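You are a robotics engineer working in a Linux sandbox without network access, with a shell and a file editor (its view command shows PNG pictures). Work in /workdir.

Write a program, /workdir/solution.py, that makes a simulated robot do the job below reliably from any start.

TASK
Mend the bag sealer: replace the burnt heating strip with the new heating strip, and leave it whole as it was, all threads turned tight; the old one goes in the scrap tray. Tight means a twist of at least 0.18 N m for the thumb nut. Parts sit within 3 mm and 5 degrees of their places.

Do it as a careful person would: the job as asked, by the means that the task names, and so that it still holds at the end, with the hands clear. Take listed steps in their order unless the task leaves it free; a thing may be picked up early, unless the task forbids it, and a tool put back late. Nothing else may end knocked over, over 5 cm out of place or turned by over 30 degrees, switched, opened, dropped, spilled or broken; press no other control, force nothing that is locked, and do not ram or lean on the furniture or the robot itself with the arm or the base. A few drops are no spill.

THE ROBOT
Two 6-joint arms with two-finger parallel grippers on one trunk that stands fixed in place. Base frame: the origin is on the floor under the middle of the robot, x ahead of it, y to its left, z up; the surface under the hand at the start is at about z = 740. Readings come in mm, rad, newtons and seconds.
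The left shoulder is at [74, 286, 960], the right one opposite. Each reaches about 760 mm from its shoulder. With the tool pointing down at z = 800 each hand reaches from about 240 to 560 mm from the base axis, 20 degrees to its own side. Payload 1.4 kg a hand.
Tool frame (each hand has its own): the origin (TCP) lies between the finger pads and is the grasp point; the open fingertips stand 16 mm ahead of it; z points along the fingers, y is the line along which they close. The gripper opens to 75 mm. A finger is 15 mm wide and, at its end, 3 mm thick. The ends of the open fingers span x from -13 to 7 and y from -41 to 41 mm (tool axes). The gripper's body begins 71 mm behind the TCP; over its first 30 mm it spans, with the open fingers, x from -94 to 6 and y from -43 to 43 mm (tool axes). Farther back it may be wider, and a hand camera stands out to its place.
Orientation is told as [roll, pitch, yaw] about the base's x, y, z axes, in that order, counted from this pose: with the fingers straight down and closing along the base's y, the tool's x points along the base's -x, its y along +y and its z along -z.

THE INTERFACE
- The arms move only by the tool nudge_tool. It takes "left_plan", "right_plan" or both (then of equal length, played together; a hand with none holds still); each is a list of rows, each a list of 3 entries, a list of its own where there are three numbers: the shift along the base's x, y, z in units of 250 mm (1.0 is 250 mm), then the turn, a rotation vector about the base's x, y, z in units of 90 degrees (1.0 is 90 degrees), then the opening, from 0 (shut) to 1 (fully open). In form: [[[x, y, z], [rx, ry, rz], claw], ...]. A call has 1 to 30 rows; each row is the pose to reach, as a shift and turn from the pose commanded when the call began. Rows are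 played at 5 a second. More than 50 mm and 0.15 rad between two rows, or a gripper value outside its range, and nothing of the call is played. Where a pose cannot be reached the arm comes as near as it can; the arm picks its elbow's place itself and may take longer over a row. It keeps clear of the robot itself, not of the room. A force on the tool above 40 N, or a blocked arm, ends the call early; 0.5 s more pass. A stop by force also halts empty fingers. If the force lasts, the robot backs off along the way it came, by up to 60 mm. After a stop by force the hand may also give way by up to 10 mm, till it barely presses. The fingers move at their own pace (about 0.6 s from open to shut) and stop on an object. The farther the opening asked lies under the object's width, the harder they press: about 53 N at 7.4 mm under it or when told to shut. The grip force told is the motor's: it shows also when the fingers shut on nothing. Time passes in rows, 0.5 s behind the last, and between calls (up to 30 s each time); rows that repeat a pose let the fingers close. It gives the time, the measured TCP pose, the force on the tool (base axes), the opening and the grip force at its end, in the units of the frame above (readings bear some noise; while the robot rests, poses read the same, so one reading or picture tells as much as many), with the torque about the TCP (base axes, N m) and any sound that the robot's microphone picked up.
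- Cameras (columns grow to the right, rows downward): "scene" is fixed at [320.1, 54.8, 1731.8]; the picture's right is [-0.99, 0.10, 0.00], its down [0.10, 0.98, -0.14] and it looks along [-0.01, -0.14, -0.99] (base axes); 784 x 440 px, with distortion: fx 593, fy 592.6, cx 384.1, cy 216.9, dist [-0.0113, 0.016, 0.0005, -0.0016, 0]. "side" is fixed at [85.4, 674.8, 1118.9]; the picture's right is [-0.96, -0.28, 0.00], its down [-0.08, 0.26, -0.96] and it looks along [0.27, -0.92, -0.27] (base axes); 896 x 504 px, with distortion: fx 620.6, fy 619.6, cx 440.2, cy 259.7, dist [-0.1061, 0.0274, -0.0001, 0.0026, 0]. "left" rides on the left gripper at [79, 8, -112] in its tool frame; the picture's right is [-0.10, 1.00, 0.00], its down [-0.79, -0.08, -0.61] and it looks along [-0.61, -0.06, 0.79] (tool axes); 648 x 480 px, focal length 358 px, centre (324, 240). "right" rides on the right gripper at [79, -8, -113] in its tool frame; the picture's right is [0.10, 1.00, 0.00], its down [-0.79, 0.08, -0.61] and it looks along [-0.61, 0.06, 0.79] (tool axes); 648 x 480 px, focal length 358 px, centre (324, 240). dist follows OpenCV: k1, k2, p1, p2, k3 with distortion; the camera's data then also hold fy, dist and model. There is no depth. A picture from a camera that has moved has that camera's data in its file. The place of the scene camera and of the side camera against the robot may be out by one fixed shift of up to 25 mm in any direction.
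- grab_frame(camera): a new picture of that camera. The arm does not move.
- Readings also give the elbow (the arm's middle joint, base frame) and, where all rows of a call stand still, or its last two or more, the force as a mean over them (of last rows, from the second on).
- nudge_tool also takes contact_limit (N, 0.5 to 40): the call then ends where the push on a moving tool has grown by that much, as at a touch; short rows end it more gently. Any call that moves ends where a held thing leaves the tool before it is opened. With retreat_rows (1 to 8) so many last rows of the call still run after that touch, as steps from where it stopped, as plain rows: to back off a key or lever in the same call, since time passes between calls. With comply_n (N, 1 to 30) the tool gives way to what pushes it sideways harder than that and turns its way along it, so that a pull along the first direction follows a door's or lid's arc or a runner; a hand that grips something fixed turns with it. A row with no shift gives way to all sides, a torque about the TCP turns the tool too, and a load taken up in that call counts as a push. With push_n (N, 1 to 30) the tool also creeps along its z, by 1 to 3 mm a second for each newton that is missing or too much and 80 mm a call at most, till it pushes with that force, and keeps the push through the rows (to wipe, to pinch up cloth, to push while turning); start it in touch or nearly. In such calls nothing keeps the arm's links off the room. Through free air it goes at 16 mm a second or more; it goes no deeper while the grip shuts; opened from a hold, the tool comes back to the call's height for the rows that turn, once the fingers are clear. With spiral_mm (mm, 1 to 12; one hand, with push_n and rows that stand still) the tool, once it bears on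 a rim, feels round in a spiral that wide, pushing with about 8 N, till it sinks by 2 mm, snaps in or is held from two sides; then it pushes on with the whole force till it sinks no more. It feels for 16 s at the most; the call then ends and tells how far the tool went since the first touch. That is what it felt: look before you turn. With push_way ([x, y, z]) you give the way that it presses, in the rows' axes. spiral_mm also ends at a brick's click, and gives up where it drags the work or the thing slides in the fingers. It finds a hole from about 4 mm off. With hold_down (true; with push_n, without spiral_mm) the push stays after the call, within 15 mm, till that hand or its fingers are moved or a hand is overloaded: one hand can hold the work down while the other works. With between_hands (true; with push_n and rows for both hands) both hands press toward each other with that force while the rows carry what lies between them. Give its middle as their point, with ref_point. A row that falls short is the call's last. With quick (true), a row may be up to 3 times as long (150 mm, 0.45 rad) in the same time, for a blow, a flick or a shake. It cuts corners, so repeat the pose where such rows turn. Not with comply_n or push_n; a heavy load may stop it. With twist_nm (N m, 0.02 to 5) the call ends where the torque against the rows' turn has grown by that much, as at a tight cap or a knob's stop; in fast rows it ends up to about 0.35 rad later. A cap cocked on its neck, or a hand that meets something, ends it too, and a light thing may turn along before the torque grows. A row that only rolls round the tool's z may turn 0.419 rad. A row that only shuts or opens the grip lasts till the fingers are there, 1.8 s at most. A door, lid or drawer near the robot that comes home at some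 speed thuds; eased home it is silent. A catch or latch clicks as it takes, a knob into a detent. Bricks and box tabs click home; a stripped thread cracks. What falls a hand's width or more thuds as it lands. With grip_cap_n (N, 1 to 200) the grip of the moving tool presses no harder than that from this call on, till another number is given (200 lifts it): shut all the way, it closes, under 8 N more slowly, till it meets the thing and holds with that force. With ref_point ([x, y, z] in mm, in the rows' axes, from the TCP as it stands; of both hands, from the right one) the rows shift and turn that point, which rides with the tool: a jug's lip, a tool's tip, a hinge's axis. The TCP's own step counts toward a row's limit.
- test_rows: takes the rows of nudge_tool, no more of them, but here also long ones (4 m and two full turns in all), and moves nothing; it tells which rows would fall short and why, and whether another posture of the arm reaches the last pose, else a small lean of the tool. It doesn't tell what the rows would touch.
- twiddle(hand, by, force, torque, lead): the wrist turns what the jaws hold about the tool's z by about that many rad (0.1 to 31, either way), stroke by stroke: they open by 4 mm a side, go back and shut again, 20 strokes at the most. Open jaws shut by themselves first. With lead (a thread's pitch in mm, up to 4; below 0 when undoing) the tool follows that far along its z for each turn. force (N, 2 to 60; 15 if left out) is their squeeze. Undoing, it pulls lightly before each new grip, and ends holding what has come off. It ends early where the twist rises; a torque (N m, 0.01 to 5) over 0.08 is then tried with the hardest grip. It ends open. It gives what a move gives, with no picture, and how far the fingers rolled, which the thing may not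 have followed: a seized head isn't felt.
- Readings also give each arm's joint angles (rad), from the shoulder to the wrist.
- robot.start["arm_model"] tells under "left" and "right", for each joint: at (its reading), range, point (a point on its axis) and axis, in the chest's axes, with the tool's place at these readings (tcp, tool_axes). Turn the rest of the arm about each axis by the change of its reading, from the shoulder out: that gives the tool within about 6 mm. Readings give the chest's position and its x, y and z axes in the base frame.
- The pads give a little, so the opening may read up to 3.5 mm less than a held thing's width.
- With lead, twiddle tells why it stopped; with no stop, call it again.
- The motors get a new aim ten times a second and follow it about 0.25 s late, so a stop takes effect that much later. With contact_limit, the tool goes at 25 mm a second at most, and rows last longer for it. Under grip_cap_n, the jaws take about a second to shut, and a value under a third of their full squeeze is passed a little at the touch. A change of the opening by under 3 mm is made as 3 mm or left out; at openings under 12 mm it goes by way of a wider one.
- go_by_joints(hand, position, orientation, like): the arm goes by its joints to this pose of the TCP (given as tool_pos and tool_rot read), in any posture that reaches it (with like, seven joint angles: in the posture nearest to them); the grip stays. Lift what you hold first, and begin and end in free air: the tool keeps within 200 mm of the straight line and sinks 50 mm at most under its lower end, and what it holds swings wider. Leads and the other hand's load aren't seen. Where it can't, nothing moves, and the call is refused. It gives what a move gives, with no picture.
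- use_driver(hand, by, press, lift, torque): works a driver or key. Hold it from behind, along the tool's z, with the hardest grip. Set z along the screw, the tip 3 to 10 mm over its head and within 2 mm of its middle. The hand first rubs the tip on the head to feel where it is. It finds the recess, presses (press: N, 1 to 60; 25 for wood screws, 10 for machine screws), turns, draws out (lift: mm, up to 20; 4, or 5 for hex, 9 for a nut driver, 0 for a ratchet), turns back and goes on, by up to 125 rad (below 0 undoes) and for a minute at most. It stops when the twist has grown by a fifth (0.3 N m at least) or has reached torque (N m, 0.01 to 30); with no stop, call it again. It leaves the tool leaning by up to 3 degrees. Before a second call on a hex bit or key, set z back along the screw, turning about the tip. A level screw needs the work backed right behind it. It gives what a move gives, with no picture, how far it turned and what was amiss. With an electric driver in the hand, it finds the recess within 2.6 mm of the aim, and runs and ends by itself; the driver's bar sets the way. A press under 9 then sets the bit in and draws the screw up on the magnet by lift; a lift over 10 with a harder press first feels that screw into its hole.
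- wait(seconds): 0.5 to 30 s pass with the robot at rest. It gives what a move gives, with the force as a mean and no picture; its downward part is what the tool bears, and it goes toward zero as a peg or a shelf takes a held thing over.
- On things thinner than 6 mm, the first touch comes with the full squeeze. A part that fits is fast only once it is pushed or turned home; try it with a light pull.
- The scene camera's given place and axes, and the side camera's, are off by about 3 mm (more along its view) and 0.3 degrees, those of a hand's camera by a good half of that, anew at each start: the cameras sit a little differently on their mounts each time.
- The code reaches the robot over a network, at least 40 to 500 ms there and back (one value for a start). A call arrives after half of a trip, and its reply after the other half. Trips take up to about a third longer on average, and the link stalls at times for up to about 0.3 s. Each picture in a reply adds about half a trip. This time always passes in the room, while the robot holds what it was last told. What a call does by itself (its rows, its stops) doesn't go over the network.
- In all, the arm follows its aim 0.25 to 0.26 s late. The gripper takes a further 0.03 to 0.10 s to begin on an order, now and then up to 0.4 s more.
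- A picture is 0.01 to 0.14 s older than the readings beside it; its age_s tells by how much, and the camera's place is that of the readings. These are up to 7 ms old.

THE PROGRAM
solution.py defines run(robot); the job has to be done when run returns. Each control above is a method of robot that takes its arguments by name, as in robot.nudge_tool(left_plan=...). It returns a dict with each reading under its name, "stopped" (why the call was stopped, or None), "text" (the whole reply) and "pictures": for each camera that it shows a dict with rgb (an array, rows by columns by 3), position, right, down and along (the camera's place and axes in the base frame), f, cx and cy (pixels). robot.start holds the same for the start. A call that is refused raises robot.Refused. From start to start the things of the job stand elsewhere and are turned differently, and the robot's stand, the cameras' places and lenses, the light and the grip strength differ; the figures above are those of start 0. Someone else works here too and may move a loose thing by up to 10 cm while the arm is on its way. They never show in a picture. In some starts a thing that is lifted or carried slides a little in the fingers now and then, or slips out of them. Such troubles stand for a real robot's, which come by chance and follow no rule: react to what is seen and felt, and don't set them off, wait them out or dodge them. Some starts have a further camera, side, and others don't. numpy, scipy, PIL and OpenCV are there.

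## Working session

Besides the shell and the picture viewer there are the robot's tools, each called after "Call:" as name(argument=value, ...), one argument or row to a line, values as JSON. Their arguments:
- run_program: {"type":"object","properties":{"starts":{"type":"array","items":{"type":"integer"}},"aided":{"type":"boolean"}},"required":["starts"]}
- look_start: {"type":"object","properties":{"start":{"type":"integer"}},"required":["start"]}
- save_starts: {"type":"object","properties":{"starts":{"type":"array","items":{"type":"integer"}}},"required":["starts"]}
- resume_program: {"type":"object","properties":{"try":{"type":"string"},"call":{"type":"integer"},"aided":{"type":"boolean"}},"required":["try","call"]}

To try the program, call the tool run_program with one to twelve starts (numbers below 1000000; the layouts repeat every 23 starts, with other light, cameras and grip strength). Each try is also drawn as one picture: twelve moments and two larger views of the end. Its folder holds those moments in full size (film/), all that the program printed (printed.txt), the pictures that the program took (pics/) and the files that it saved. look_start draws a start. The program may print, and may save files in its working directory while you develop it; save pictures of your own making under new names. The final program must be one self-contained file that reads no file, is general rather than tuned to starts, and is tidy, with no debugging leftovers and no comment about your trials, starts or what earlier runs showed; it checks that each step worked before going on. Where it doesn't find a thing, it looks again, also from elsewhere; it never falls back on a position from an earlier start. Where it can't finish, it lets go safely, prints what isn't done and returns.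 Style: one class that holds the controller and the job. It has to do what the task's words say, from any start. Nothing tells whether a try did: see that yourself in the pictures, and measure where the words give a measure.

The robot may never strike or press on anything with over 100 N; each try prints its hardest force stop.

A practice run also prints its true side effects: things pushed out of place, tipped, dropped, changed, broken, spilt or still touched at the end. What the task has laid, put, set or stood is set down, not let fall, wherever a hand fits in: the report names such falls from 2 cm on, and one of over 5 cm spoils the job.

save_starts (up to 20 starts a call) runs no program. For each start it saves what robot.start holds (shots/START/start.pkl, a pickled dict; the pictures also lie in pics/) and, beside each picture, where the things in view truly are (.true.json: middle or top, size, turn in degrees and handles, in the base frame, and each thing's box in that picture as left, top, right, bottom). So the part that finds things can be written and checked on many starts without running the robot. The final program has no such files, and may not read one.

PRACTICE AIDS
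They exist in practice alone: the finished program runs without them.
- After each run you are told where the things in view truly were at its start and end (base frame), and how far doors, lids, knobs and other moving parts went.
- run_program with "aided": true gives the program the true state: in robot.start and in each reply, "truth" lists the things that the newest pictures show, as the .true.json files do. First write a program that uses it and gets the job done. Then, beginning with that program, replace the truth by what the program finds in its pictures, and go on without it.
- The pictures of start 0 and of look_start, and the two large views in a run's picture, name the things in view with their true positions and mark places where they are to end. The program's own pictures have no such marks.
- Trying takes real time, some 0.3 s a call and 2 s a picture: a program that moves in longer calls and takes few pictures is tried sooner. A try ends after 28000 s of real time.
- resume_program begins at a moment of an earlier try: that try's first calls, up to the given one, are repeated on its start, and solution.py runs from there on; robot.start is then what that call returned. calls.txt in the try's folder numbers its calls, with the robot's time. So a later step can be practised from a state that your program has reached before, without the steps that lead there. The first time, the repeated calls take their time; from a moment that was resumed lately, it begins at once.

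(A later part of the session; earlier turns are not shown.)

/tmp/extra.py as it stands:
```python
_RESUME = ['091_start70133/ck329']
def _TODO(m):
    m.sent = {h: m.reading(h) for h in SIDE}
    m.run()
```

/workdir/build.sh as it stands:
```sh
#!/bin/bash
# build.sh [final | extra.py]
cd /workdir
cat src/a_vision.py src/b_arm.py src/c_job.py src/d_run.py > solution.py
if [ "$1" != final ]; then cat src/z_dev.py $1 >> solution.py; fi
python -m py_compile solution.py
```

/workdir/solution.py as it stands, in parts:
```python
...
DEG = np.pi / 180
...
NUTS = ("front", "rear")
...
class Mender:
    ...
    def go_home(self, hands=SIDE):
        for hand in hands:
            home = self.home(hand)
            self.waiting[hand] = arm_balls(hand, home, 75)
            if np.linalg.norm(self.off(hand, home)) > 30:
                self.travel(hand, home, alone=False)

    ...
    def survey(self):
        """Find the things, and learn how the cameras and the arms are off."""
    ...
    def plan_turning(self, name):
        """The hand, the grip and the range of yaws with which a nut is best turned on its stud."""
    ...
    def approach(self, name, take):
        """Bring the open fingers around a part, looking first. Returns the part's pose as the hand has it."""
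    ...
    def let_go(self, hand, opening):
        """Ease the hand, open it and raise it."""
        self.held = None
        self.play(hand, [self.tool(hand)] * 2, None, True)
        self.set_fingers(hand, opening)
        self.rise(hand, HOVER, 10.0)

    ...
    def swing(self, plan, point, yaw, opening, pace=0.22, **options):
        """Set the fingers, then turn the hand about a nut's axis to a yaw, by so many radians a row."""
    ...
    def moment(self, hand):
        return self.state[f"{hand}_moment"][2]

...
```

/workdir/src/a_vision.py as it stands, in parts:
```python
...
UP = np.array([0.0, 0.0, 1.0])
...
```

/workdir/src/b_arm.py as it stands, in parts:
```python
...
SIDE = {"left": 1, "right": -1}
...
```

Call:
run_program(
  starts=[240,241,242,243,244,245,246,247,248,249,250,251],
)

```text
start 240: the program ran to its end; ended at 914 s after 370 calls; force stops 0; side effects: none; picture: runs/093_start240/film.png
truly, at the start (base frame, mm): bag sealer middle [485.0, -179.0, 803.0], turned -87.0 degrees; new heating strip middle [308.0, -178.0, 748.0], turned 107.0 degrees; strip cover middle [488.0, -151.0, 823.0], turned -87.0 degrees; thumb nut middle [482.0, -43.0, 836.0], turned -87.0 degrees; thumb nut middle [493.0, -259.0, 836.0], turned -87.0 degrees; burnt heating strip middle [488.0, -151.0, 821.0], turned -87.0 degrees; scrap tray top [379.0, 182.0, 744.0], turned 171.0 degrees; spares tray middle [306.0, -146.0, 748.0], turned -93.0 degrees; sealer arm middle [502.0, -453.0, 958.0], turned to 140.0 degrees (shut 0.0, open 140.0); scrap tray middle [379.0, 182.0, 748.0], turned 171.0 degrees
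truly, at the end (base frame, mm): bag sealer middle [485.0, -179.0, 803.0], turned -87.0 degrees; new heating strip middle [488.0, -150.0, 821.0], turned -87.0 degrees; strip cover middle [489.0, -150.0, 823.0], turned -87.0 degrees; thumb nut middle [483.0, -43.0, 836.0], turned -152.0 degrees; thumb nut middle [493.0, -259.0, 836.0], turned -132.0 degrees; burnt heating strip middle [385.0, 183.0, 748.0], turned 170.0 degrees; scrap tray top [379.0, 182.0, 744.0], turned 171.0 degrees; sealer arm middle [502.0, -453.0, 958.0], turned to 140.0 degrees (shut 0.0, open 140.0); spares tray middle [306.0, -146.0, 748.0], turned -93.0 degrees; scrap tray middle [379.0, 182.0, 748.0], turned 171.0 degrees
truly, parts that move: sealer arm turns from 0 (shut) to 140 (open) degrees: 140 at the start, 140 to 140 on the way, 140 at the end
Setback: the strip cover isn't where it was.
The sealer is mended.

start 241: the program ran to its end; ended at 854 s after 342 calls; force stops 0; side effects: none; picture: runs/093_start241/film.png
truly, at the start (base frame, mm): bag sealer middle [445.0, -112.0, 803.0], turned -69.0 degrees; new heating strip middle [243.0, -209.0, 748.0], turned -86.0 degrees; strip cover middle [438.0, -85.0, 823.0], turned -69.0 degrees; thumb nut middle [399.0, 16.0, 836.0], turned -69.0 degrees; thumb nut middle [478.0, -185.0, 836.0], turned -69.0 degrees; scrap tray top [337.0, 185.0, 744.0], turned 168.0 degrees; spares tray middle [238.0, -210.0, 748.0], turned -86.0 degrees; scrap tray middle [337.0, 185.0, 748.0], turned 168.0 degrees; sealer arm middle [549.0, -366.0, 958.0], turned to 140.0 degrees (shut 0.0, open 140.0); bag sealer leaflet middle [674.0, -106.0, 873.0], turned -87.0 degrees
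truly, at the end (base frame, mm): bag sealer middle [444.0, -112.0, 803.0], turned -68.0 degrees; new heating strip middle [438.0, -84.0, 821.0], turned -69.0 degrees; strip cover middle [438.0, -84.0, 823.0], turned -68.0 degrees; thumb nut middle [398.0, 16.0, 836.0], turned -135.0 degrees; thumb nut middle [477.0, -185.0, 836.0], turned -124.0 degrees; burnt heating strip middle [357.0, 201.0, 748.0], turned -12.0 degrees; scrap tray top [337.0, 185.0, 744.0], turned 168.0 degrees; spares tray middle [238.0, -210.0, 748.0], turned -86.0 degrees; sealer arm middle [549.0, -365.0, 958.0], turned to 140.0 degrees (shut 0.0, open 140.0); scrap tray middle [337.0, 185.0, 748.0], turned 168.0 degrees
truly, parts that move: sealer arm turns from 0 (shut) to 140 (open) degrees: 140 at the start, 140 to 140 on the way, 140 at the end
The sealer is mended.

start 242: the program ran to its end; ended at 823 s after 365 calls; force stops 0; side effects: none; picture: runs/093_start242/film.png
truly, at the start (base frame, mm): bag sealer middle [423.0, -94.0, 803.0], turned -104.0 degrees; new heating strip middle [257.0, -114.0, 748.0], turned -92.0 degrees; strip cover middle [434.0, -68.0, 823.0], turned -104.0 degrees; thumb nut middle [460.0, 37.0, 836.0], turned -104.0 degrees; thumb nut middle [408.0, -173.0, 836.0], turned -104.0 degrees; scrap tray top [339.0, 177.0, 744.0], turned 179.0 degrees; sealer arm middle [362.0, -362.0, 958.0], turned to 140.0 degrees (shut 0.0, open 140.0); scrap tray middle [339.0, 177.0, 748.0], turned 179.0 degrees; spares tray middle [246.0, -123.0, 748.0], turned -83.0 degrees; bag sealer leaflet middle [678.0, -103.0, 873.0], turned -77.0 degrees
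truly, at the end (base frame, mm): bag sealer middle [423.0, -94.0, 803.0], turned -103.0 degrees; new heating strip middle [433.0, -67.0, 821.0], turned -104.0 degrees; strip cover middle [434.0, -67.0, 823.0], turned -104.0 degrees; thumb nut middle [458.0, 37.0, 836.0], turned -176.0 degrees; thumb nut middle [408.0, -173.0, 836.0], turned -132.0 degrees; burnt heating strip middle [325.0, 167.0, 748.0], turned 179.0 degrees; scrap tray top [339.0, 176.0, 744.0], turned 180.0 degrees; sealer arm middle [363.0, -362.0, 958.0], turned to 140.0 degrees (shut 0.0, open 140.0); spares tray middle [246.0, -123.0, 748.0], turned -83.0 degrees; scrap tray middle [339.0, 176.0, 748.0], turned 180.0 degrees
truly, parts that move: sealer arm turns from 0 (shut) to 140 (open) degrees: 140 at the start, 140 to 140 on the way, 140 at the end
Setback: the strip cover isn't where it was.
The sealer is mended.

start 243: the program ran to its end; ended at 955 s after 424 calls; force stops 0; side effects: none; picture: runs/093_start243/film.png
truly, at the start (base frame, mm): bag sealer middle [473.0, -109.0, 803.0], turned -80.0 degrees; new heating strip middle [254.0, -210.0, 748.0], turned -85.0 degrees; strip cover middle [472.0, -81.0, 823.0], turned -80.0 degrees; thumb nut middle [454.0, 26.0, 836.0], turned -80.0 degrees; thumb nut middle [490.0, -187.0, 836.0], turned -80.0 degrees; scrap tray top [385.0, 193.0, 744.0], turned -175.0 degrees; spares tray middle [249.0, -211.0, 748.0], turned -85.0 degrees; scrap tray middle [385.0, 193.0, 748.0], turned -175.0 degrees; sealer arm middle [523.0, -379.0, 958.0], turned to 140.0 degrees (shut 0.0, open 140.0)
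truly, at the end (base frame, mm): bag sealer middle [472.0, -109.0, 803.0], turned -80.0 degrees; new heating strip middle [470.0, -80.0, 821.0], turned -80.0 degrees; strip cover middle [471.0, -80.0, 823.0], turned -80.0 degrees; thumb nut middle [452.0, 26.0, 836.0], turned -141.0 degrees; thumb nut middle [489.0, -187.0, 836.0], turned -113.0 degrees; burnt heating strip middle [385.0, 193.0, 748.0], turned 6.0 degrees; scrap tray top [385.0, 193.0, 744.0], turned -175.0 degrees; spares tray middle [249.0, -211.0, 748.0], turned -85.0 degrees; sealer arm middle [523.0, -378.0, 958.0], turned to 140.0 degrees (shut 0.0, open 140.0); scrap tray middle [385.0, 193.0, 748.0], turned -175.0 degrees
truly, parts that move: sealer arm turns from 0 (shut) to 140 (open) degrees: 140 at the start, 140 to 140 on the way, 140 at the end
Setback: the new strip slipped out of the fingers.
Setback: the new strip slipped out of the fingers.
The sealer is mended.

start 244: the program ran to its end; ended at 936 s after 401 calls; force stops 0; side effects: none; picture: runs/093_start244/film.png
truly, at the start (base frame, mm): bag sealer middle [502.0, -123.0, 803.0], turned -110.0 degrees; new heating strip middle [325.0, -65.0, 748.0], turned -87.0 degrees; strip cover middle [516.0, -98.0, 823.0], turned -110.0 degrees; thumb nut middle [553.0, 3.0, 836.0], turned -110.0 degrees; thumb nut middle [478.0, -199.0, 836.0], turned -110.0 degrees; scrap tray top [406.0, 271.0, 744.0], turned 169.0 degrees; sealer arm middle [411.0, -382.0, 958.0], turned to 140.0 degrees (shut 0.0, open 140.0); spares tray middle [320.0, -65.0, 748.0], turned -87.0 degrees; scrap tray middle [406.0, 271.0, 748.0], turned 169.0 degrees
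truly, at the end (base frame, mm): bag sealer middle [501.0, -122.0, 803.0], turned -110.0 degrees; new heating strip middle [514.0, -96.0, 821.0], turned -109.0 degrees; strip cover middle [514.0, -98.0, 823.0], turned -110.0 degrees; thumb nut middle [550.0, 5.0, 836.0], turned -103.0 degrees; thumb nut middle [478.0, -199.0, 836.0], turned 103.0 degrees; burnt heating strip middle [413.0, 271.0, 748.0], turned 168.0 degrees; scrap tray top [406.0, 271.0, 744.0], turned 169.0 degrees; sealer arm middle [412.0, -382.0, 958.0], turned to 140.0 degrees (shut 0.0, open 140.0); scrap tray middle [406.0, 271.0, 748.0], turned 169.0 degrees; spares tray middle [320.0, -65.0, 748.0], turned -87.0 degrees
truly, parts that move: sealer arm turns from 0 (shut) to 140 (open) degrees: 140 at the start, 140 to 140 on the way, 140 at the end
The sealer is mended.

start 245: the program ran to its end; ended at 967 s after 426 calls; force stops 0; side effects: none; picture: runs/093_start245/film.png
truly, at the start (base frame, mm): bag sealer middle [415.0, -167.0, 803.0], turned -99.0 degrees; new heating strip middle [257.0, -173.0, 748.0], turned -89.0 degrees; strip cover middle [423.0, -140.0, 823.0], turned -99.0 degrees; thumb nut middle [440.0, -33.0, 836.0], turned -99.0 degrees; thumb nut middle [406.0, -246.0, 836.0], turned -99.0 degrees; scrap tray top [341.0, 165.0, 744.0], turned -161.0 degrees; sealer arm middle [376.0, -438.0, 958.0], turned to 140.0 degrees (shut 0.0, open 140.0); spares tray middle [252.0, -173.0, 748.0], turned -89.0 degrees; scrap tray middle [341.0, 165.0, 748.0], turned -161.0 degrees; bag sealer leaflet middle [676.0, -120.0, 873.0], turned -87.0 degrees
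truly, at the end (base frame, mm): bag sealer middle [415.0, -167.0, 803.0], turned -99.0 degrees; new heating strip middle [424.0, -139.0, 821.0], turned -99.0 degrees; strip cover middle [424.0, -139.0, 823.0], turned -99.0 degrees; thumb nut middle [440.0, -33.0, 836.0], turned -165.0 degrees; thumb nut middle [406.0, -246.0, 836.0], turned -129.0 degrees; burnt heating strip middle [355.0, 148.0, 748.0], turned -160.0 degrees; scrap tray top [341.0, 165.0, 744.0], turned -161.0 degrees; sealer arm middle [376.0, -438.0, 958.0], turned to 140.0 degrees (shut 0.0, open 140.0); spares tray middle [252.0, -173.0, 748.0], turned -89.0 degrees; scrap tray middle [341.0, 165.0, 748.0], turned -161.0 degrees
truly, parts that move: sealer arm turns from 0 (shut) to 140 (open) degrees: 140 at the start, 140 to 140 on the way, 140 at the end
Setback: the strip cover isn't down on both studs.
The sealer is mended.

start 246: the program ran to its end; ended at 757 s after 335 calls; force stops 0; side effects: none; picture: runs/093_start246/film.png
truly, at the start (base frame, mm): bag sealer middle [443.0, -125.0, 803.0], turned -69.0 degrees; new heating strip middle [261.0, -131.0, 748.0], turned -85.0 degrees; strip cover middle [437.0, -98.0, 823.0], turned -69.0 degrees; thumb nut middle [399.0, 3.0, 836.0], turned -69.0 degrees; thumb nut middle [475.0, -199.0, 836.0], turned -69.0 degrees; burnt heating strip middle [437.0, -98.0, 821.0], turned -69.0 degrees; scrap tray top [338.0, 145.0, 744.0], turned -172.0 degrees; spares tray middle [256.0, -131.0, 748.0], turned -85.0 degrees; scrap tray middle [338.0, 145.0, 748.0], turned -172.0 degrees; sealer arm middle [545.0, -380.0, 958.0], turned to 140.0 degrees (shut 0.0, open 140.0); bag sealer leaflet middle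 [679.0, -92.0, 873.0], turned -95.0 degrees
truly, at the end (base frame, mm): bag sealer middle [443.0, -125.0, 803.0], turned -69.0 degrees; new heating strip middle [437.0, -97.0, 821.0], turned -69.0 degrees; strip cover middle [437.0, -97.0, 823.0], turned -69.0 degrees; thumb nut middle [398.0, 3.0, 836.0], turned -133.0 degrees; thumb nut middle [475.0, -199.0, 836.0], turned -136.0 degrees; burnt heating strip middle [336.0, 148.0, 748.0], turned -170.0 degrees; scrap tray top [338.0, 145.0, 744.0], turned -172.0 degrees; sealer arm middle [545.0, -380.0, 958.0], turned to 140.0 degrees (shut 0.0, open 140.0); spares tray middle [256.0, -131.0, 748.0], turned -85.0 degrees; scrap tray middle [338.0, 145.0, 748.0], turned -172.0 degrees
truly, parts that move: sealer arm turns from 0 (shut) to 140 (open) degrees: 140 at the start, 140 to 140 on the way, 140 at the end
The sealer is mended.

start 247: the program ran to its end; ended at 1011 s after 380 calls; force stops 0; side effects: none; picture: runs/093_start247/film.png
truly, at the start (base frame, mm): bag sealer middle [445.0, -23.0, 803.0], turned -84.0 degrees; new heating strip middle [267.0, -30.0, 748.0], turned 94.0 degrees; strip cover middle [445.0, 6.0, 823.0], turned -84.0 degrees; thumb nut middle [433.0, 113.0, 836.0], turned -84.0 degrees; thumb nut middle [457.0, -102.0, 836.0], turned -84.0 degrees; burnt heating strip middle [445.0, 6.0, 821.0], turned -84.0 degrees; scrap tray top [461.0, 255.0, 744.0], turned 172.0 degrees; spares tray middle [298.0, 2.0, 748.0], turned -90.0 degrees; sealer arm middle [479.0, -295.0, 958.0], turned to 140.0 degrees (shut 0.0, open 140.0); scrap tray middle [461.0, 255.0, 748.0], turned 172.0 degrees
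truly, at the end (base frame, mm): bag sealer middle [444.0, -23.0, 803.0], turned -84.0 degrees; new heating strip middle [446.0, 7.0, 821.0], turned 96.0 degrees; strip cover middle [446.0, 7.0, 823.0], turned -83.0 degrees; thumb nut middle [433.0, 113.0, 836.0], turned -132.0 degrees; thumb nut middle [457.0, -102.0, 836.0], turned -123.0 degrees; burnt heating strip middle [473.0, 251.0, 748.0], turned -9.0 degrees; scrap tray top [461.0, 255.0, 744.0], turned 172.0 degrees; sealer arm middle [479.0, -295.0, 958.0], turned to 140.0 degrees (shut 0.0, open 140.0); scrap tray middle [461.0, 255.0, 748.0], turned 172.0 degrees; spares tray middle [298.0, 2.0, 748.0], turned -90.0 degrees
truly, parts that move: sealer arm turns from 0 (shut) to 140 (open) degrees: 140 at the start, 140 to 140 on the way, 140 at the end
The sealer is mended.

start 248: the program ran to its end; ended at 884 s after 375 calls; force stops 0; side effects: none; picture: runs/093_start248/film.png
truly, at the start (base frame, mm): bag sealer middle [451.0, -224.0, 803.0], turned -82.0 degrees; new heating strip middle [240.0, -113.0, 748.0], turned -82.0 degrees; strip cover middle [451.0, -196.0, 823.0], turned -82.0 degrees; thumb nut middle [436.0, -89.0, 836.0], turned -82.0 degrees; thumb nut middle [467.0, -303.0, 836.0], turned -82.0 degrees; burnt heating strip middle [451.0, -196.0, 821.0], turned -82.0 degrees; scrap tray top [336.0, 150.0, 744.0], turned -177.0 degrees; sealer arm middle [494.0, -495.0, 958.0], turned to 140.0 degrees (shut 0.0, open 140.0); spares tray middle [235.0, -114.0, 748.0], turned -82.0 degrees; scrap tray middle [336.0, 150.0, 748.0], turned -177.0 degrees; bag sealer leaflet middle [677.0, -111.0, 873.0], turned -96.0 degrees
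truly, at the end (base frame, mm): bag sealer middle [452.0, -224.0, 803.0], turned -82.0 degrees; new heating strip middle [453.0, -194.0, 821.0], turned -82.0 degrees; strip cover middle [453.0, -194.0, 823.0], turned -82.0 degrees; thumb nut middle [437.0, -88.0, 836.0], turned -141.0 degrees; thumb nut middle [467.0, -302.0, 836.0], turned -134.0 degrees; burnt heating strip middle [347.0, 157.0, 748.0], turned -176.0 degrees; scrap tray top [336.0, 150.0, 744.0], turned -177.0 degrees; sealer arm middle [493.0, -495.0, 958.0], turned to 140.0 degrees (shut 0.0, open 140.0); spares tray middle [235.0, -114.0, 748.0], turned -82.0 degrees; scrap tray middle [336.0, 150.0, 748.0], turned -177.0 degrees
truly, parts that move: sealer arm turns from 0 (shut) to 140 (open) degrees: 140 at the start, 140 to 140 on the way, 140 at the end
Setback: the new strip isn't where it was.
The sealer is mended.

start 249: the program ran to its end; ended at 839 s after 384 calls; force stops 0; side effects: none; picture: runs/093_start249/film.png
truly, at the start (base frame, mm): bag sealer middle [460.0, -228.0, 803.0], turned -100.0 degrees; new heating strip middle [221.0, -241.0, 748.0], turned -91.0 degrees; strip cover middle [469.0, -201.0, 823.0], turned -100.0 degrees; thumb nut middle [487.0, -95.0, 836.0], turned -100.0 degrees; thumb nut middle [451.0, -308.0, 836.0], turned -100.0 degrees; scrap tray top [361.0, 126.0, 744.0], turned -174.0 degrees; spares tray middle [246.0, -206.0, 748.0], turned -101.0 degrees; sealer arm middle [418.0, -499.0, 958.0], turned to 140.0 degrees (shut 0.0, open 140.0); scrap tray middle [361.0, 126.0, 748.0], turned -174.0 degrees; bag sealer leaflet middle [677.0, -177.0, 873.0], turned -92.0 degrees
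truly, at the end (base frame, mm): bag sealer middle [460.0, -228.0, 803.0], turned -100.0 degrees; new heating strip middle [469.0, -200.0, 821.0], turned -100.0 degrees; strip cover middle [470.0, -201.0, 823.0], turned -100.0 degrees; thumb nut middle [487.0, -95.0, 836.0], turned -166.0 degrees; thumb nut middle [451.0, -308.0, 836.0], turned -161.0 degrees; burnt heating strip middle [357.0, 124.0, 748.0], turned -174.0 degrees; scrap tray top [361.0, 128.0, 744.0], turned -175.0 degrees; sealer arm middle [418.0, -499.0, 958.0], turned to 140.0 degrees (shut 0.0, open 140.0); spares tray middle [246.0, -206.0, 748.0], turned -101.0 degrees; scrap tray middle [361.0, 128.0, 748.0], turned -175.0 degrees
truly, parts that move: sealer arm turns from 0 (shut) to 140 (open) degrees: 140 at the start, 140 to 140 on the way, 140 at the end
Setback: the burnt strip slipped out of the fingers.
The sealer is mended.

start 250: the program ran to its end; ended at 925 s after 378 calls; force stops 0; side effects: none; picture: runs/093_start250/film.png
truly, at the start (base frame, mm): bag sealer middle [531.0, -188.0, 803.0], turned -92.0 degrees; new heating strip middle [346.0, -244.0, 748.0], turned 82.0 degrees; strip cover middle [536.0, -160.0, 823.0], turned -92.0 degrees; thumb nut middle [540.0, -52.0, 836.0], turned -92.0 degrees; thumb nut middle [532.0, -268.0, 836.0], turned -92.0 degrees; burnt heating strip middle [536.0, -160.0, 821.0], turned -92.0 degrees; scrap tray top [433.0, 180.0, 744.0], turned 162.0 degrees; spares tray middle [350.0, -227.0, 748.0], turned -102.0 degrees; sealer arm middle [525.0, -462.0, 958.0], turned to 140.0 degrees (shut 0.0, open 140.0); scrap tray middle [433.0, 180.0, 748.0], turned 162.0 degrees
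truly, at the end (base frame, mm): bag sealer middle [530.0, -188.0, 803.0], turned -92.0 degrees; new heating strip middle [534.0, -160.0, 821.0], turned 89.0 degrees; strip cover middle [536.0, -160.0, 823.0], turned -92.0 degrees; thumb nut middle [538.0, -52.0, 836.0], turned -112.0 degrees; thumb nut middle [532.0, -268.0, 836.0], turned -134.0 degrees; burnt heating strip middle [444.0, 184.0, 748.0], turned 162.0 degrees; scrap tray top [433.0, 180.0, 744.0], turned 162.0 degrees; spares tray middle [350.0, -227.0, 748.0], turned -102.0 degrees; sealer arm middle [526.0, -462.0, 958.0], turned to 140.0 degrees (shut 0.0, open 140.0); scrap tray middle [433.0, 180.0, 748.0], turned 162.0 degrees
truly, parts that move: sealer arm turns from 0 (shut) to 140 (open) degrees: 140 at the start, 140 to 140 on the way, 140 at the end
The sealer is mended.

start 251: the program ran to its end; ended at 846 s after 414 calls; force stops 0; side effects: none; picture: runs/093_start251/film.png
truly, at the start (base frame, mm): bag sealer middle [487.0, -99.0, 803.0], turned -82.0 degrees; new heating strip middle [270.0, -209.0, 748.0], turned -94.0 degrees; strip cover middle [487.0, -71.0, 823.0], turned -82.0 degrees; thumb nut middle [472.0, 36.0, 836.0], turned -82.0 degrees; thumb nut middle [502.0, -177.0, 836.0], turned -82.0 degrees; scrap tray top [347.0, 146.0, 744.0], turned 180.0 degrees; sealer arm middle [529.0, -370.0, 958.0], turned to 140.0 degrees (shut 0.0, open 140.0); spares tray middle [249.0, -181.0, 748.0], turned -80.0 degrees; scrap tray middle [347.0, 146.0, 748.0], turned 180.0 degrees; bag sealer leaflet middle [672.0, -124.0, 873.0], turned -89.0 degrees
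truly, at the end (base frame, mm): bag sealer middle [486.0, -99.0, 803.0], turned -82.0 degrees; new heating strip middle [486.0, -70.0, 821.0], turned -81.0 degrees; strip cover middle [487.0, -69.0, 823.0], turned -82.0 degrees; thumb nut middle [471.0, 36.0, 836.0], turned -146.0 degrees; thumb nut middle [502.0, -177.0, 836.0], turned -135.0 degrees; burnt heating strip middle [358.0, 150.0, 748.0], turned 180.0 degrees; scrap tray top [347.0, 147.0, 744.0], turned 180.0 degrees; sealer arm middle [530.0, -370.0, 958.0], turned to 140.0 degrees (shut 0.0, open 140.0); spares tray middle [249.0, -181.0, 748.0], turned -80.0 degrees; scrap tray middle [347.0, 147.0, 748.0], turned 180.0 degrees
truly, parts that move: sealer arm turns from 0 (shut) to 140 (open) degrees: 140 at the start, 140 to 140 on the way, 140 at the end
The sealer is mended.
```

View /workdir/runs/093_start244/film.png

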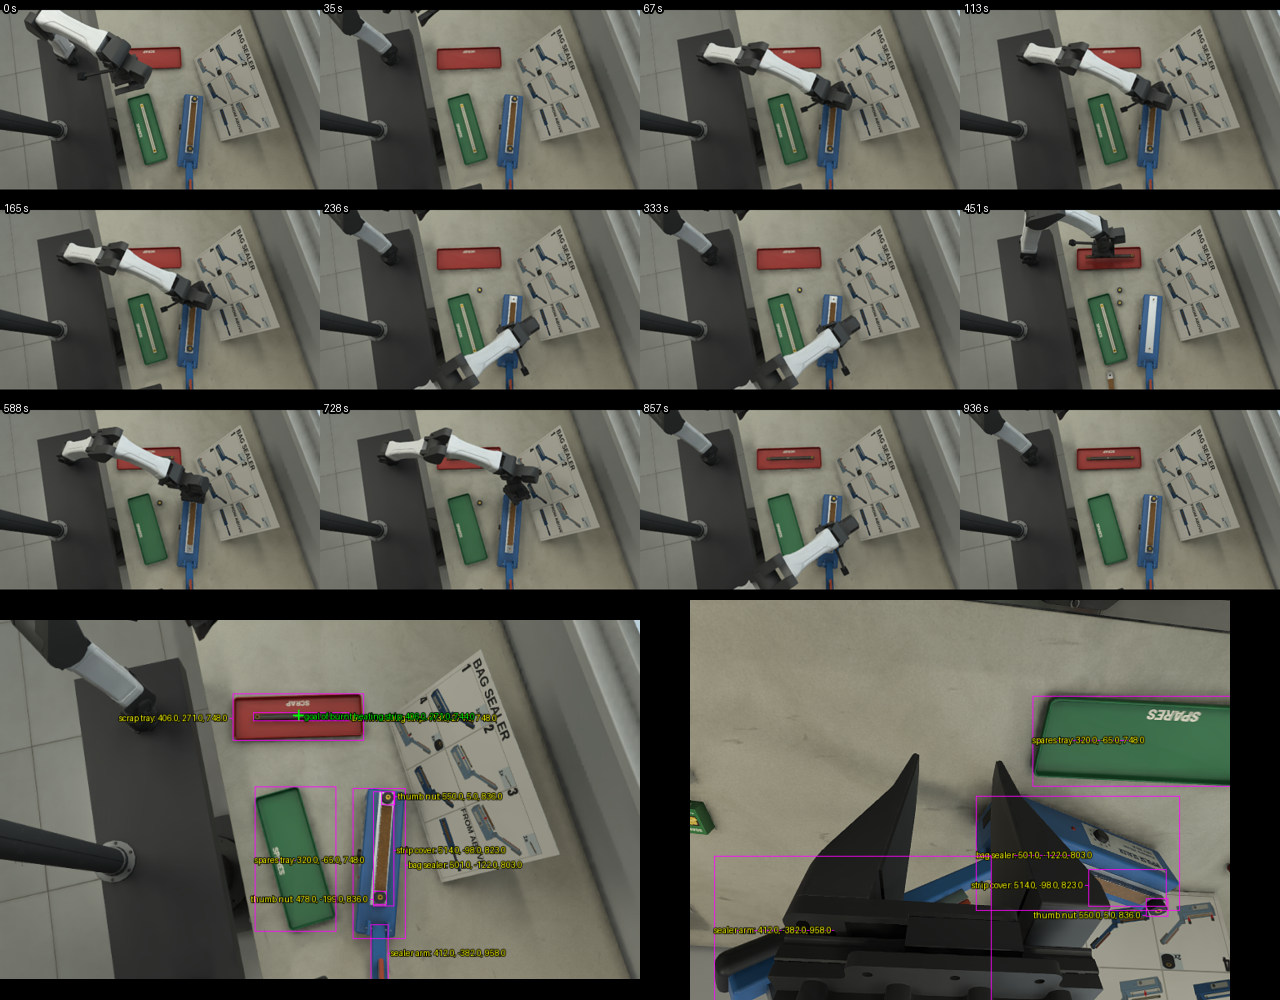

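```bash
cd /workdir; sed -n '/    def swing/,/    def sight/p' src/c_job.py; cat t29.py; tail -5 runs/093_start244/calls.txt; ls runs/093_start244
```

```text
    def swing(self, plan, point, yaw, opening, pace=0.22, **options):
        """Set the fingers, then turn the hand about a nut's axis to a yaw, by so many radians a row."""
        middle = (plan.low + plan.high) / 2
        now = middle + wrap(yaw_of(self.aim(plan.hand) @ inv(plan.grip)) - middle)
        yaws = np.linspace(now, yaw, int(abs(yaw - now) / pace) + 2)[1:]
        poses = [self.aim(plan.hand)] + [flat(point, each) @ plan.grip for each in [*yaws, yaw]]
        stopped = self.play(plan.hand, poses, opening, opening < 26, quick=pace > 0.14, **options)
        if opening < 26 and self.state[f"{plan.hand}_grip_width"] < 21:
            raise Setback("the fingers missed the nut")
        return stopped

    def comes_off(self, name, hand, pose):
        """Pull lightly at the gripped nut at that pose, and tell whether it has left its stud; it is then held."""
        before, aim = self.tool(hand), self.aim(hand)
        for pull, rise in ((10, 2.5), (18, 9)):
            self.go(hand, raised(aim, pull), step=2.5, touching=True)
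            if -self.off(hand, before)[2] < rise:
                self.go(hand, aim, step=4.0, touching=True)
                return False
        self.hold(name, hand, self.tool(hand) @ inv(before) @ pose)
        del self.fitted[name]
        return True

    def unscrew(self, name):
        """Turn a nut off its stud and put it on the table."""
        plan = self.plan_turning(name)
        hand, thing = plan.hand, self.parts[name]
        self.reserve_spots()
        _, spot = self.way_to_park(name, [plan])
        point = self.approach(name, plan)[:3, 3]
        if self.fitted[name] == THREAD:    # it has fallen back, and jams unless the thread takes it first
            self.swing(plan, point, plan.high, thing.opening)
            self.swing(plan, point, plan.low, 17)
            self.fitted[name] -= lead(plan.high - plan.low)
        for _ in range(60):
            self.swing(plan, point, plan.low, thing.opening)
            rise = min(lead(plan.high - plan.low), THREAD - self.fitted[name])
            self.fitted[name] += rise
            point = point + rise * UP
            self.swing(plan, point, plan.high, 17)
            if self.fitted[name] > THREAD - 0.4 and self.comes_off(name, hand, flat(point, plan.high)):
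                self.go(hand, raised(plan.pose @ plan.grip, HOVER + THREAD))
                return self.put(spot)
        raise Setback(f"the {thing.title} doesn't come off")

    def start_nut(self, name, plan):
        """Set the held nut on its stud and give it a first turn. Returns the middle of its seat."""
        self.travel(plan.hand, raised(plan.pose, HOVER) @ inv(self.held.pose))
        goal = self.onto_stud(self.sight(plan.pose), 0)
        seat = goal[:3, 3] - self.held_off(goal)[0] * (1, 1, 0)
        self.swing(SimpleNamespace(**{**vars(plan), "grip": inv(self.held.pose)}), seat - 2 * UP, plan.low, 0, 0.09)
        self.held, self.fitted[name] = None, THREAD
        return seat

    def moment(self, hand):
        return self.state[f"{hand}_moment"][2]

    def tighten(self, plan, point, twist):
        """Turn the nut on in small steps, till the reading of its twist comes up to that much. Returns the highest."""
        self.swing(plan, point, plan.high, self.parts["front"].opening)
        highest = 0.0
        for yaw in np.arange(plan.high, plan.low, -4 * DEG)[1:16]:
            self.swing(plan, point, yaw, 17)
            highest = max(highest, self.moment(plan.hand))
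            if highest > twist:
                break
        return highest

    def screw_on(self, name):
        """Put a nut back and turn it tight."""
        plan, thing = self.plan_turning(name), self.parts[name]
        if name in self.fitted:
            seat = self.approach(name, plan)[:3, 3] - self.fitted[name] * UP
        else:
            self.fetch(name, [plan])
            seat = self.start_nut(name, plan)
        idle, twist = [], TIGHT
        for stroke in range(80):
            self.swing(plan, seat + self.fitted[name] * UP, plan.high, thing.opening)
            self.fitted[name] = max(0.0, self.fitted[name] - lead(plan.high - plan.low))
            point = seat + self.fitted[name] * UP
            stopped = self.swing(plan, point - (0 if stroke else 5) * UP, plan.low, 17, twist_nm=0.2)
            if stroke == 1 and self.comes_off(name, plan.hand, flat(point, plan.low)):
                raise Setback(f"the thread doesn't take the {thing.title}")
            friction = max(0.0, np.median(idle)) if len(idle) > 2 else 0.05
            if not stopped and self.moment(plan.hand) < friction + 0.2:
                idle.append(self.moment(plan.hand))
                continue
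            reached = self.tighten(plan, point, friction + twist) - friction
            if reached > twist:
                self.let_go(plan.hand, thing.opening)
                self.tight.add(name)
                return
            if reached > 0.18 and not self.fitted[name]:    # the fingers slip on the seated nut
                twist = max(0.24, twist - 0.04)
        raise Setback(f"the {thing.title} doesn't get tight")

    # ------------------------------------------------------------ onto the studs

    def sight(self, goal):
import re,glob,sys,numpy as np
rows=[]
for f in sorted(sum([glob.glob(f'runs/{r}_start*/log.txt') for r in sys.argv[1:]],[])):
    L=open(f).read().split('\n'); cur=None
    for l in L:
        if '> screw_on' in l: cur=dict(name=l.split()[-1],idle=[],steps=[],tw=False,n=0)
        if cur is None: continue
        if ('> takes_twist' in l or '> tighten' in l): cur['tw']=True; cur['steps']=[]; cur['n']+=1
        m=re.search(r'nudge (\w) .*M\[([^\]]*)\] w([\d.]+) (\d+)N(.*)',l)
        if m:
            mz=float(m.group(2).split(',')[2]); w=float(m.group(3))
            if 'twist_nm' in l: cur['idle'].append(mz); cur['tw']=False
            elif cur['tw'] and w<28: cur['steps'].append(mz)
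            if 'crack' in l: print('CRACK',f,l)
        if 'CHECKPOINT screw_on' in l:
            fr=np.median(cur['idle'][:-1]); pk=max(cur['steps'])
            rows.append(pk-fr)
            print(f[5:-8],cur['name'],'strokes',len(cur['idle']),'fr %.2f'%fr,'peak %.2f'%pk,'net %.2f'%(pk-fr),'n',cur['n'],np.round(cur['steps'][-7:],2)); cur=None
print(len(rows),np.min(rows),np.median(rows),np.max(rows))
397 930.5 s nudge_tool
398 935.0 s nudge_tool
399 935.2 s grab_frame
400 935.5 s grab_frame
401 935.8 s grab_frame
calls.txt
film
film.png
pics
printed.txt
solution.py
```

```bash
cd /workdir; cp solution.py final_v20.py; cat > x_check.py <<'EOF'
def _TODO(m):
    m.fitted = {"new": 0.0, "cover": 0.0, "rear": 0.0, "front": 0.0}
    m.survey()
    for name in NUTS:
        plan = m.plan_turning(name)
        point = m.approach(name, plan)[:3, 3]
        m.swing(plan, point, plan.high, m.parts[name].opening)
        idle = []
        for yaw in np.arange(plan.high, plan.low, -4 * DEG)[1:5]:
            m.swing(plan, point, yaw, m.parts[name].opening); idle.append(m.moment(plan.hand))
        m.swing(plan, point, plan.high, m.parts[name].opening)
        friction, seen = max(0, np.median(idle)), []
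        for yaw in np.arange(plan.high, plan.low, -2 * DEG)[1:30]:
            m.swing(plan, point, yaw, 17); seen.append(m.moment(plan.hand))
            if seen[-1] > friction + 0.2: break
        print(name, 'idle', idle, 'gripped', seen)
        m.let_go(plan.hand, m.parts[name].opening)
    m.go_home()
EOF
./build.sh x_check.py
```

```text
(no output)
```

Call:
resume_program(
  try="093_start244",
  call=401,
)

```text
start 244: the program crashed; ended at 936 s after 0 calls; force stops 0; side effects: none; picture: runs/094_start244/film.png
truly, at the start (base frame, mm): bag sealer middle [502.0, -123.0, 803.0], turned -110.0 degrees; new heating strip middle [325.0, -65.0, 748.0], turned -87.0 degrees; strip cover middle [516.0, -98.0, 823.0], turned -110.0 degrees; thumb nut middle [553.0, 3.0, 836.0], turned -110.0 degrees; thumb nut middle [478.0, -199.0, 836.0], turned -110.0 degrees; scrap tray top [406.0, 271.0, 744.0], turned 169.0 degrees; sealer arm middle [411.0, -382.0, 958.0], turned to 140.0 degrees (shut 0.0, open 140.0); spares tray middle [320.0, -65.0, 748.0], turned -87.0 degrees; scrap tray middle [406.0, 271.0, 748.0], turned 169.0 degrees
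truly, at the end (base frame, mm): bag sealer middle [501.0, -122.0, 803.0], turned -110.0 degrees; new heating strip middle [514.0, -96.0, 821.0], turned -109.0 degrees; strip cover middle [514.0, -98.0, 823.0], turned -110.0 degrees; thumb nut middle [550.0, 5.0, 836.0], turned -103.0 degrees; thumb nut middle [478.0, -199.0, 836.0], turned 103.0 degrees; burnt heating strip middle [413.0, 271.0, 748.0], turned 168.0 degrees; scrap tray top [406.0, 271.0, 744.0], turned 169.0 degrees; sealer arm middle [412.0, -382.0, 958.0], turned to 140.0 degrees (shut 0.0, open 140.0); scrap tray middle [406.0, 271.0, 748.0], turned 169.0 degrees; spares tray middle [320.0, -65.0, 748.0], turned -87.0 degrees
truly, parts that move: sealer arm turns from 0 (shut) to 140 (open) degrees: 140 at the start, 140 to 140 on the way, 140 at the end
Traceback (most recent call last):
  File "solution.py", line 2119, in run
    else: m = Mender(r)
              ~~~~~~^^^
  File "solution.py", line 685, in __init__
    self.camera = {hand: inv(self.reading(hand)) @ make_view(robot.start["pictures"][hand]).pose for hand in SIDE}
                                                             ~~~~~~~~~~~~~~~~~~~~~~~^^^^^^
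KeyError: 'left'
```

```bash
cd /workdir; cat >> x_check.py <<'EOF'
_run0 = run
def run(robot):
    pics = {}
    for h in SIDE: pics.update(robot.grab_frame(camera=h)["pictures"])
    robot.start["pictures"].update(pics)
    _run0(robot)
EOF
./build.sh x_check.py
```

```text
(no output)
```

Call:
resume_program(
  try="093_start244",
  call=401,
)

```text
start 244: the program ran to its end; ended at 997 s after 39 calls; force stops 0; side effects: none; picture: runs/095_start244/film.png
truly, at the start (base frame, mm): bag sealer middle [502.0, -123.0, 803.0], turned -110.0 degrees; new heating strip middle [325.0, -65.0, 748.0], turned -87.0 degrees; strip cover middle [516.0, -98.0, 823.0], turned -110.0 degrees; thumb nut middle [553.0, 3.0, 836.0], turned -110.0 degrees; thumb nut middle [478.0, -199.0, 836.0], turned -110.0 degrees; scrap tray top [406.0, 271.0, 744.0], turned 169.0 degrees; sealer arm middle [411.0, -382.0, 958.0], turned to 140.0 degrees (shut 0.0, open 140.0); spares tray middle [320.0, -65.0, 748.0], turned -87.0 degrees; scrap tray middle [406.0, 271.0, 748.0], turned 169.0 degrees
truly, at the end (base frame, mm): bag sealer middle [501.0, -122.0, 803.0], turned -110.0 degrees; strip cover middle [515.0, -98.0, 823.0], turned -110.0 degrees; thumb nut middle [550.0, 4.0, 836.0], turned -103.0 degrees; thumb nut middle [478.0, -199.0, 836.0], turned 103.0 degrees; burnt heating strip middle [413.0, 271.0, 748.0], turned 168.0 degrees; scrap tray top [406.0, 271.0, 744.0], turned 169.0 degrees; sealer arm middle [412.0, -382.0, 958.0], turned to 140.0 degrees (shut 0.0, open 140.0); bag sealer leaflet middle [726.0, 11.0, 873.0], turned -88.0 degrees; spares tray middle [320.0, -65.0, 748.0], turned -87.0 degrees; scrap tray middle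 [406.0, 271.0, 748.0], turned 169.0 degrees
truly, parts that move: sealer arm turns from 0 (shut) to 140 (open) degrees: 140 at the start, 140 to 140 on the way, 140 at the end
EXC Setback('the fingers missed the nut')
cpu 11
```

```bash
cd /workdir; tail -32 runs/095_start244/log.txt | cut -c1-200; sed -n '/    def approach/,/    def drag_out/p' src/c_job.py
```

```text
 969.5 #22   locate 13 old_strip_model span 6 share 0.54 vis 1.0 chg [-0.21 -0.96  0.02  0.    0.    2.41] sd [0.45 0.23 0.5  0.1  0.1  0.11]
 969.5 #22   locate 14 old_strip_model span 6 share 0.27 vis 1.0 chg [-0.29 -3.13  0.01 -0.    0.    0.57] sd [0.84 0.23 0.5  0.1  0.1  0.13]
 969.5 #22    edge 196.06 shift [ 9.63 -3.22 12.28  0.    0.    0.17] mount [ 1.89 -1.09 -2.25] [-2.28  2.28  2.01] {'spares': '[320. -64. 744.] [ 0.  0. 94.]', 'scrap': '[404. 272. 744.] [  0.   0. 1
 969.5 #22 CHECKPOINT survey 22
 969.5 #22 > plan_turning front
 969.5 #22    plan left lean 35.0 -80.94 19.06
 969.5 #22 > approach front
 975.5 #23   nudge l n3 d[-0. -0.  0.] r[-0. -0.  0.]  -> [226.7, 399.9, 987.3] F[0.2, -0.3, -0.1] M[-0.01, 0.01, 0.01] w49.0 0N 
 979.5 #24   nudge l n16 d[ 314. -387. -109.] r[ -2.3 -36.6 -52.2]  -> [544.0, 15.9, 879.1] F[-1.8, 1.7, 0.1] M[0.0, -0.01, -0.01] w49.0 0N 
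 979.5 #25   locate 15 sealer_model span 8 share 0.93 vis 0.44 chg [-2.4  -2.16 -0.87  0.07  0.04  0.35] sd [0.08 0.32 0.25 0.12 0.14 0.16]
 981.3 #26   nudge l n3 d[ -1.2  -5.7 -11.8] r[-0.1  0.5  0.1]  -> [542.8, 8.6, 869.7] F[-0.8, -0.1, 1.2] M[0.03, 0.01, -0.03] w49.0 0N 
 983.3 #27   nudge l n7 d[  0.1   0.8 -20.3] r[-0.1  0.   0.3] {'contact_limit': 15} -> [542.8, 7.6, 851.6] F[0.4, 0.4, -0.3] M[-0.03, 0.0, 0.02] w49.0 0N 
 984.4 #28   nudge l n2 d[ 0.  -0.  -3.4] r[0. 0. 0.] {'contact_limit': 15} -> [542.7, 8.4, 846.5] F[0.3, 0.2, 0.8] M[0.01, 0.0, -0.01] w49.0 0N 
 986.5 #29   nudge l n6 d[-3.1 -6.4  3.1] r[ 0.5  0.  50.1] {'quick': True} -> [540.4, 2.0, 851.0] F[-0.3, 0.0, -0.1] M[0.02, 0.0, -0.07] w36.9 0N 
 987.9 #30   nudge l n3 d[-0.2  1.3 -1.4] r[ 0.3  0.3 -3.9] {'quick': True} -> [539.7, 2.6, 845.2] F[0.8, 0.0, 0.7] M[0.03, -0.05, 0.03] w36.9 0N 
 989.2 #31   nudge l n3 d[0.2 1.2 1.2] r[-0.6  0.1 -4.6] {'quick': True} -> [539.6, 3.1, 844.6] F[-1.9, 1.9, -0.6] M[-0.01, 0.0, -0.01] w36.9 0N 
 990.5 #32   nudge l n3 d[0.3 1.2 1.5] r[ 0.  -0.2 -3.7] {'quick': True} -> [539.4, 4.1, 845.1] F[0.2, -0.7, -0.5] M[-0.01, -0.02, 0.02] w36.9 0N 
 991.8 #33   nudge l n3 d[0.5 1.  1.3] r[-0.4 -0.2 -4. ] {'quick': True} -> [539.9, 6.6, 846.2] F[1.0, -0.8, 0.0] M[-0.02, 0.0, 0.03] w36.9 0N 
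 993.3 #34   nudge l n4 d[-0.4 -2.3  0.7] r[ 0.4 -0.1 16.2] {'quick': True} -> [540.0, 4.5, 852.7] F[0.1, 0.4, 0.1] M[0.01, 0.01, 0.05] w36.9 0N 
 994.8 #35   nudge l n3 d[-0.1 -0.1 -2. ] r[ 0.2  0.4 -2. ] {'quick': True} -> [540.8, 3.1, 852.9] F[1.5, -0.1, 1.8] M[0.04, -0.01, 0.01] w24.2 52N 
 996.1 #36   nudge l n3 d[0.1 0.2 0. ] r[-0. -0. -2.] {'quick': True} -> [540.7, 3.6, 852.6] F[0.8, -0.3, 2.5] M[0.02, -0.04, 0.02] w24.2 51N 
 997.3 #37   nudge l n3 d[0.1 0.2 0. ] r[-0. -0. -2.] {'quick': True} -> [540.5, -1.6, 859.3] F[-0.6, 0.4, 0.4] M[0.0, -0.02, -0.04] w17.4 0N ['stopped in row 3 (left hand): the held thing left the to
Traceback (most recent call last):
  File "solution.py", line 2121, in run
    try: (_TODO or Mender.run)(m)
         ~~~~~~~~~~~~~~~~~~~~~^^^
  File "solution.py", line 2177, in _TODO
    m.swing(plan, point, yaw, 17); seen.append(m.moment(plan.hand))
    ~~~~~~~^^^^^^^^^^^^^^^^^^^^^^
  File "solution.py", line 1696, in swing
    raise Setback("the fingers missed the nut")
<run_path>.Setback: the fingers missed the nut
    def approach(self, name, take):
        """Bring the open fingers around a part, looking first. Returns the part's pose as the hand has it."""
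        thing, hand, pose = self.parts[name], take.hand, take.pose
        for _ in range(3):
            opening = self.opening_for(name, hand, pose, take.grip)
            self.travel(hand, raised(pose @ take.grip, HOVER), opening)
            view = self.look(hand)
            if name in self.fitted:
                seen = raised(self.see_sealer(view) @ thing.seat, self.fitted[name])
            else:
                self.last[name] = self.lying.pop(name)
                seen = self.see_part(view, name, pose)
            turned = 0 if thing.round else wrap(2 * (yaw_of(seen) - yaw_of(pose))) / 2
            slope = 0 if thing.round or abs(seen[2, 0]) < 2.5 * DEG else np.arcsin(seen[2, 0])
            before, pose = pose, sloped(seen[:3, 3], yaw_of(pose) + turned, slope)
            if name not in self.fitted:
                self.lying[name] = pose
            if np.linalg.norm(at(pose @ take.grip, TIP) - at(before @ take.grip, TIP)) < 7 and abs(turned) < 4 * DEG:
                break
        else:
            raise Setback(f"the looks at the {thing.title} don't agree")
        if not thing.round:
            tip = at(pose @ take.grip, TIP)
            pose = raised(pose, at(inv(pose), tip)[2] - at(inv(seen), tip)[2])
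        self.settle(hand, raised(pose @ take.grip, thing.depth + 5), 1.8, opening)
        if self.lower(hand, pose @ take.grip) > (3 if thing is PARTS[name] else 0.4 * thing.depth):
            raise Setback(f"the fingers don't get around the {thing.title}")
        return pose

    def drag_out(self, name):
```

```bash
cd /workdir; python3 - <<'EOF'
s=open('x_check.py').read()
s=s.replace("""        m.swing(plan, point, plan.high, m.parts[name].opening)
        friction""","""        for _ in range(3): m.swing(plan, point - 3 * UP, plan.high, m.parts[name].opening)
        point = point - 3 * UP
        friction""")
open('x_check.py','w').write(s)
EOF
./build.sh x_check.py
```

```text
(no output)
```

Call:
resume_program(
  try="093_start244",
  call=401,
)

```text
start 244: the program ran to its end; ended at 1045 s after 67 calls; force stops 0; side effects: none; picture: runs/096_start244/film.png
truly, at the start (base frame, mm): bag sealer middle [502.0, -123.0, 803.0], turned -110.0 degrees; new heating strip middle [325.0, -65.0, 748.0], turned -87.0 degrees; strip cover middle [516.0, -98.0, 823.0], turned -110.0 degrees; thumb nut middle [553.0, 3.0, 836.0], turned -110.0 degrees; thumb nut middle [478.0, -199.0, 836.0], turned -110.0 degrees; scrap tray top [406.0, 271.0, 744.0], turned 169.0 degrees; sealer arm middle [411.0, -382.0, 958.0], turned to 140.0 degrees (shut 0.0, open 140.0); spares tray middle [320.0, -65.0, 748.0], turned -87.0 degrees; scrap tray middle [406.0, 271.0, 748.0], turned 169.0 degrees
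truly, at the end (base frame, mm): bag sealer middle [501.0, -122.0, 803.0], turned -110.0 degrees; strip cover middle [514.0, -98.0, 823.0], turned -110.0 degrees; thumb nut middle [550.0, 5.0, 836.0], turned -105.0 degrees; thumb nut middle [478.0, -199.0, 836.0], turned 103.0 degrees; burnt heating strip middle [413.0, 271.0, 748.0], turned 168.0 degrees; scrap tray top [406.0, 271.0, 744.0], turned 169.0 degrees; sealer arm middle [413.0, -382.0, 958.0], turned to 140.0 degrees (shut 0.0, open 140.0); scrap tray middle [406.0, 271.0, 748.0], turned 169.0 degrees; spares tray middle [320.0, -65.0, 748.0], turned -87.0 degrees
truly, parts that move: sealer arm turns from 0 (shut) to 140 (open) degrees: 140 at the start, 140 to 140 on the way, 140 at the end
front idle [0.04, -0.01, -0.01, 0.01] gripped [0.13, 0.17, 0.49]
rear idle [0.02, -0.01, 0.02, 0.06] gripped [0.07, 0.19, 0.12, 0.22, 0.29]
cpu 10
```

```bash
cd /workdir; ./build.sh final; md5sum solution.py final_v20.py
```

```text
4254ab55d83c045d77878da81c9bfa88  solution.py
4254ab55d83c045d77878da81c9bfa88  final_v20.py
```

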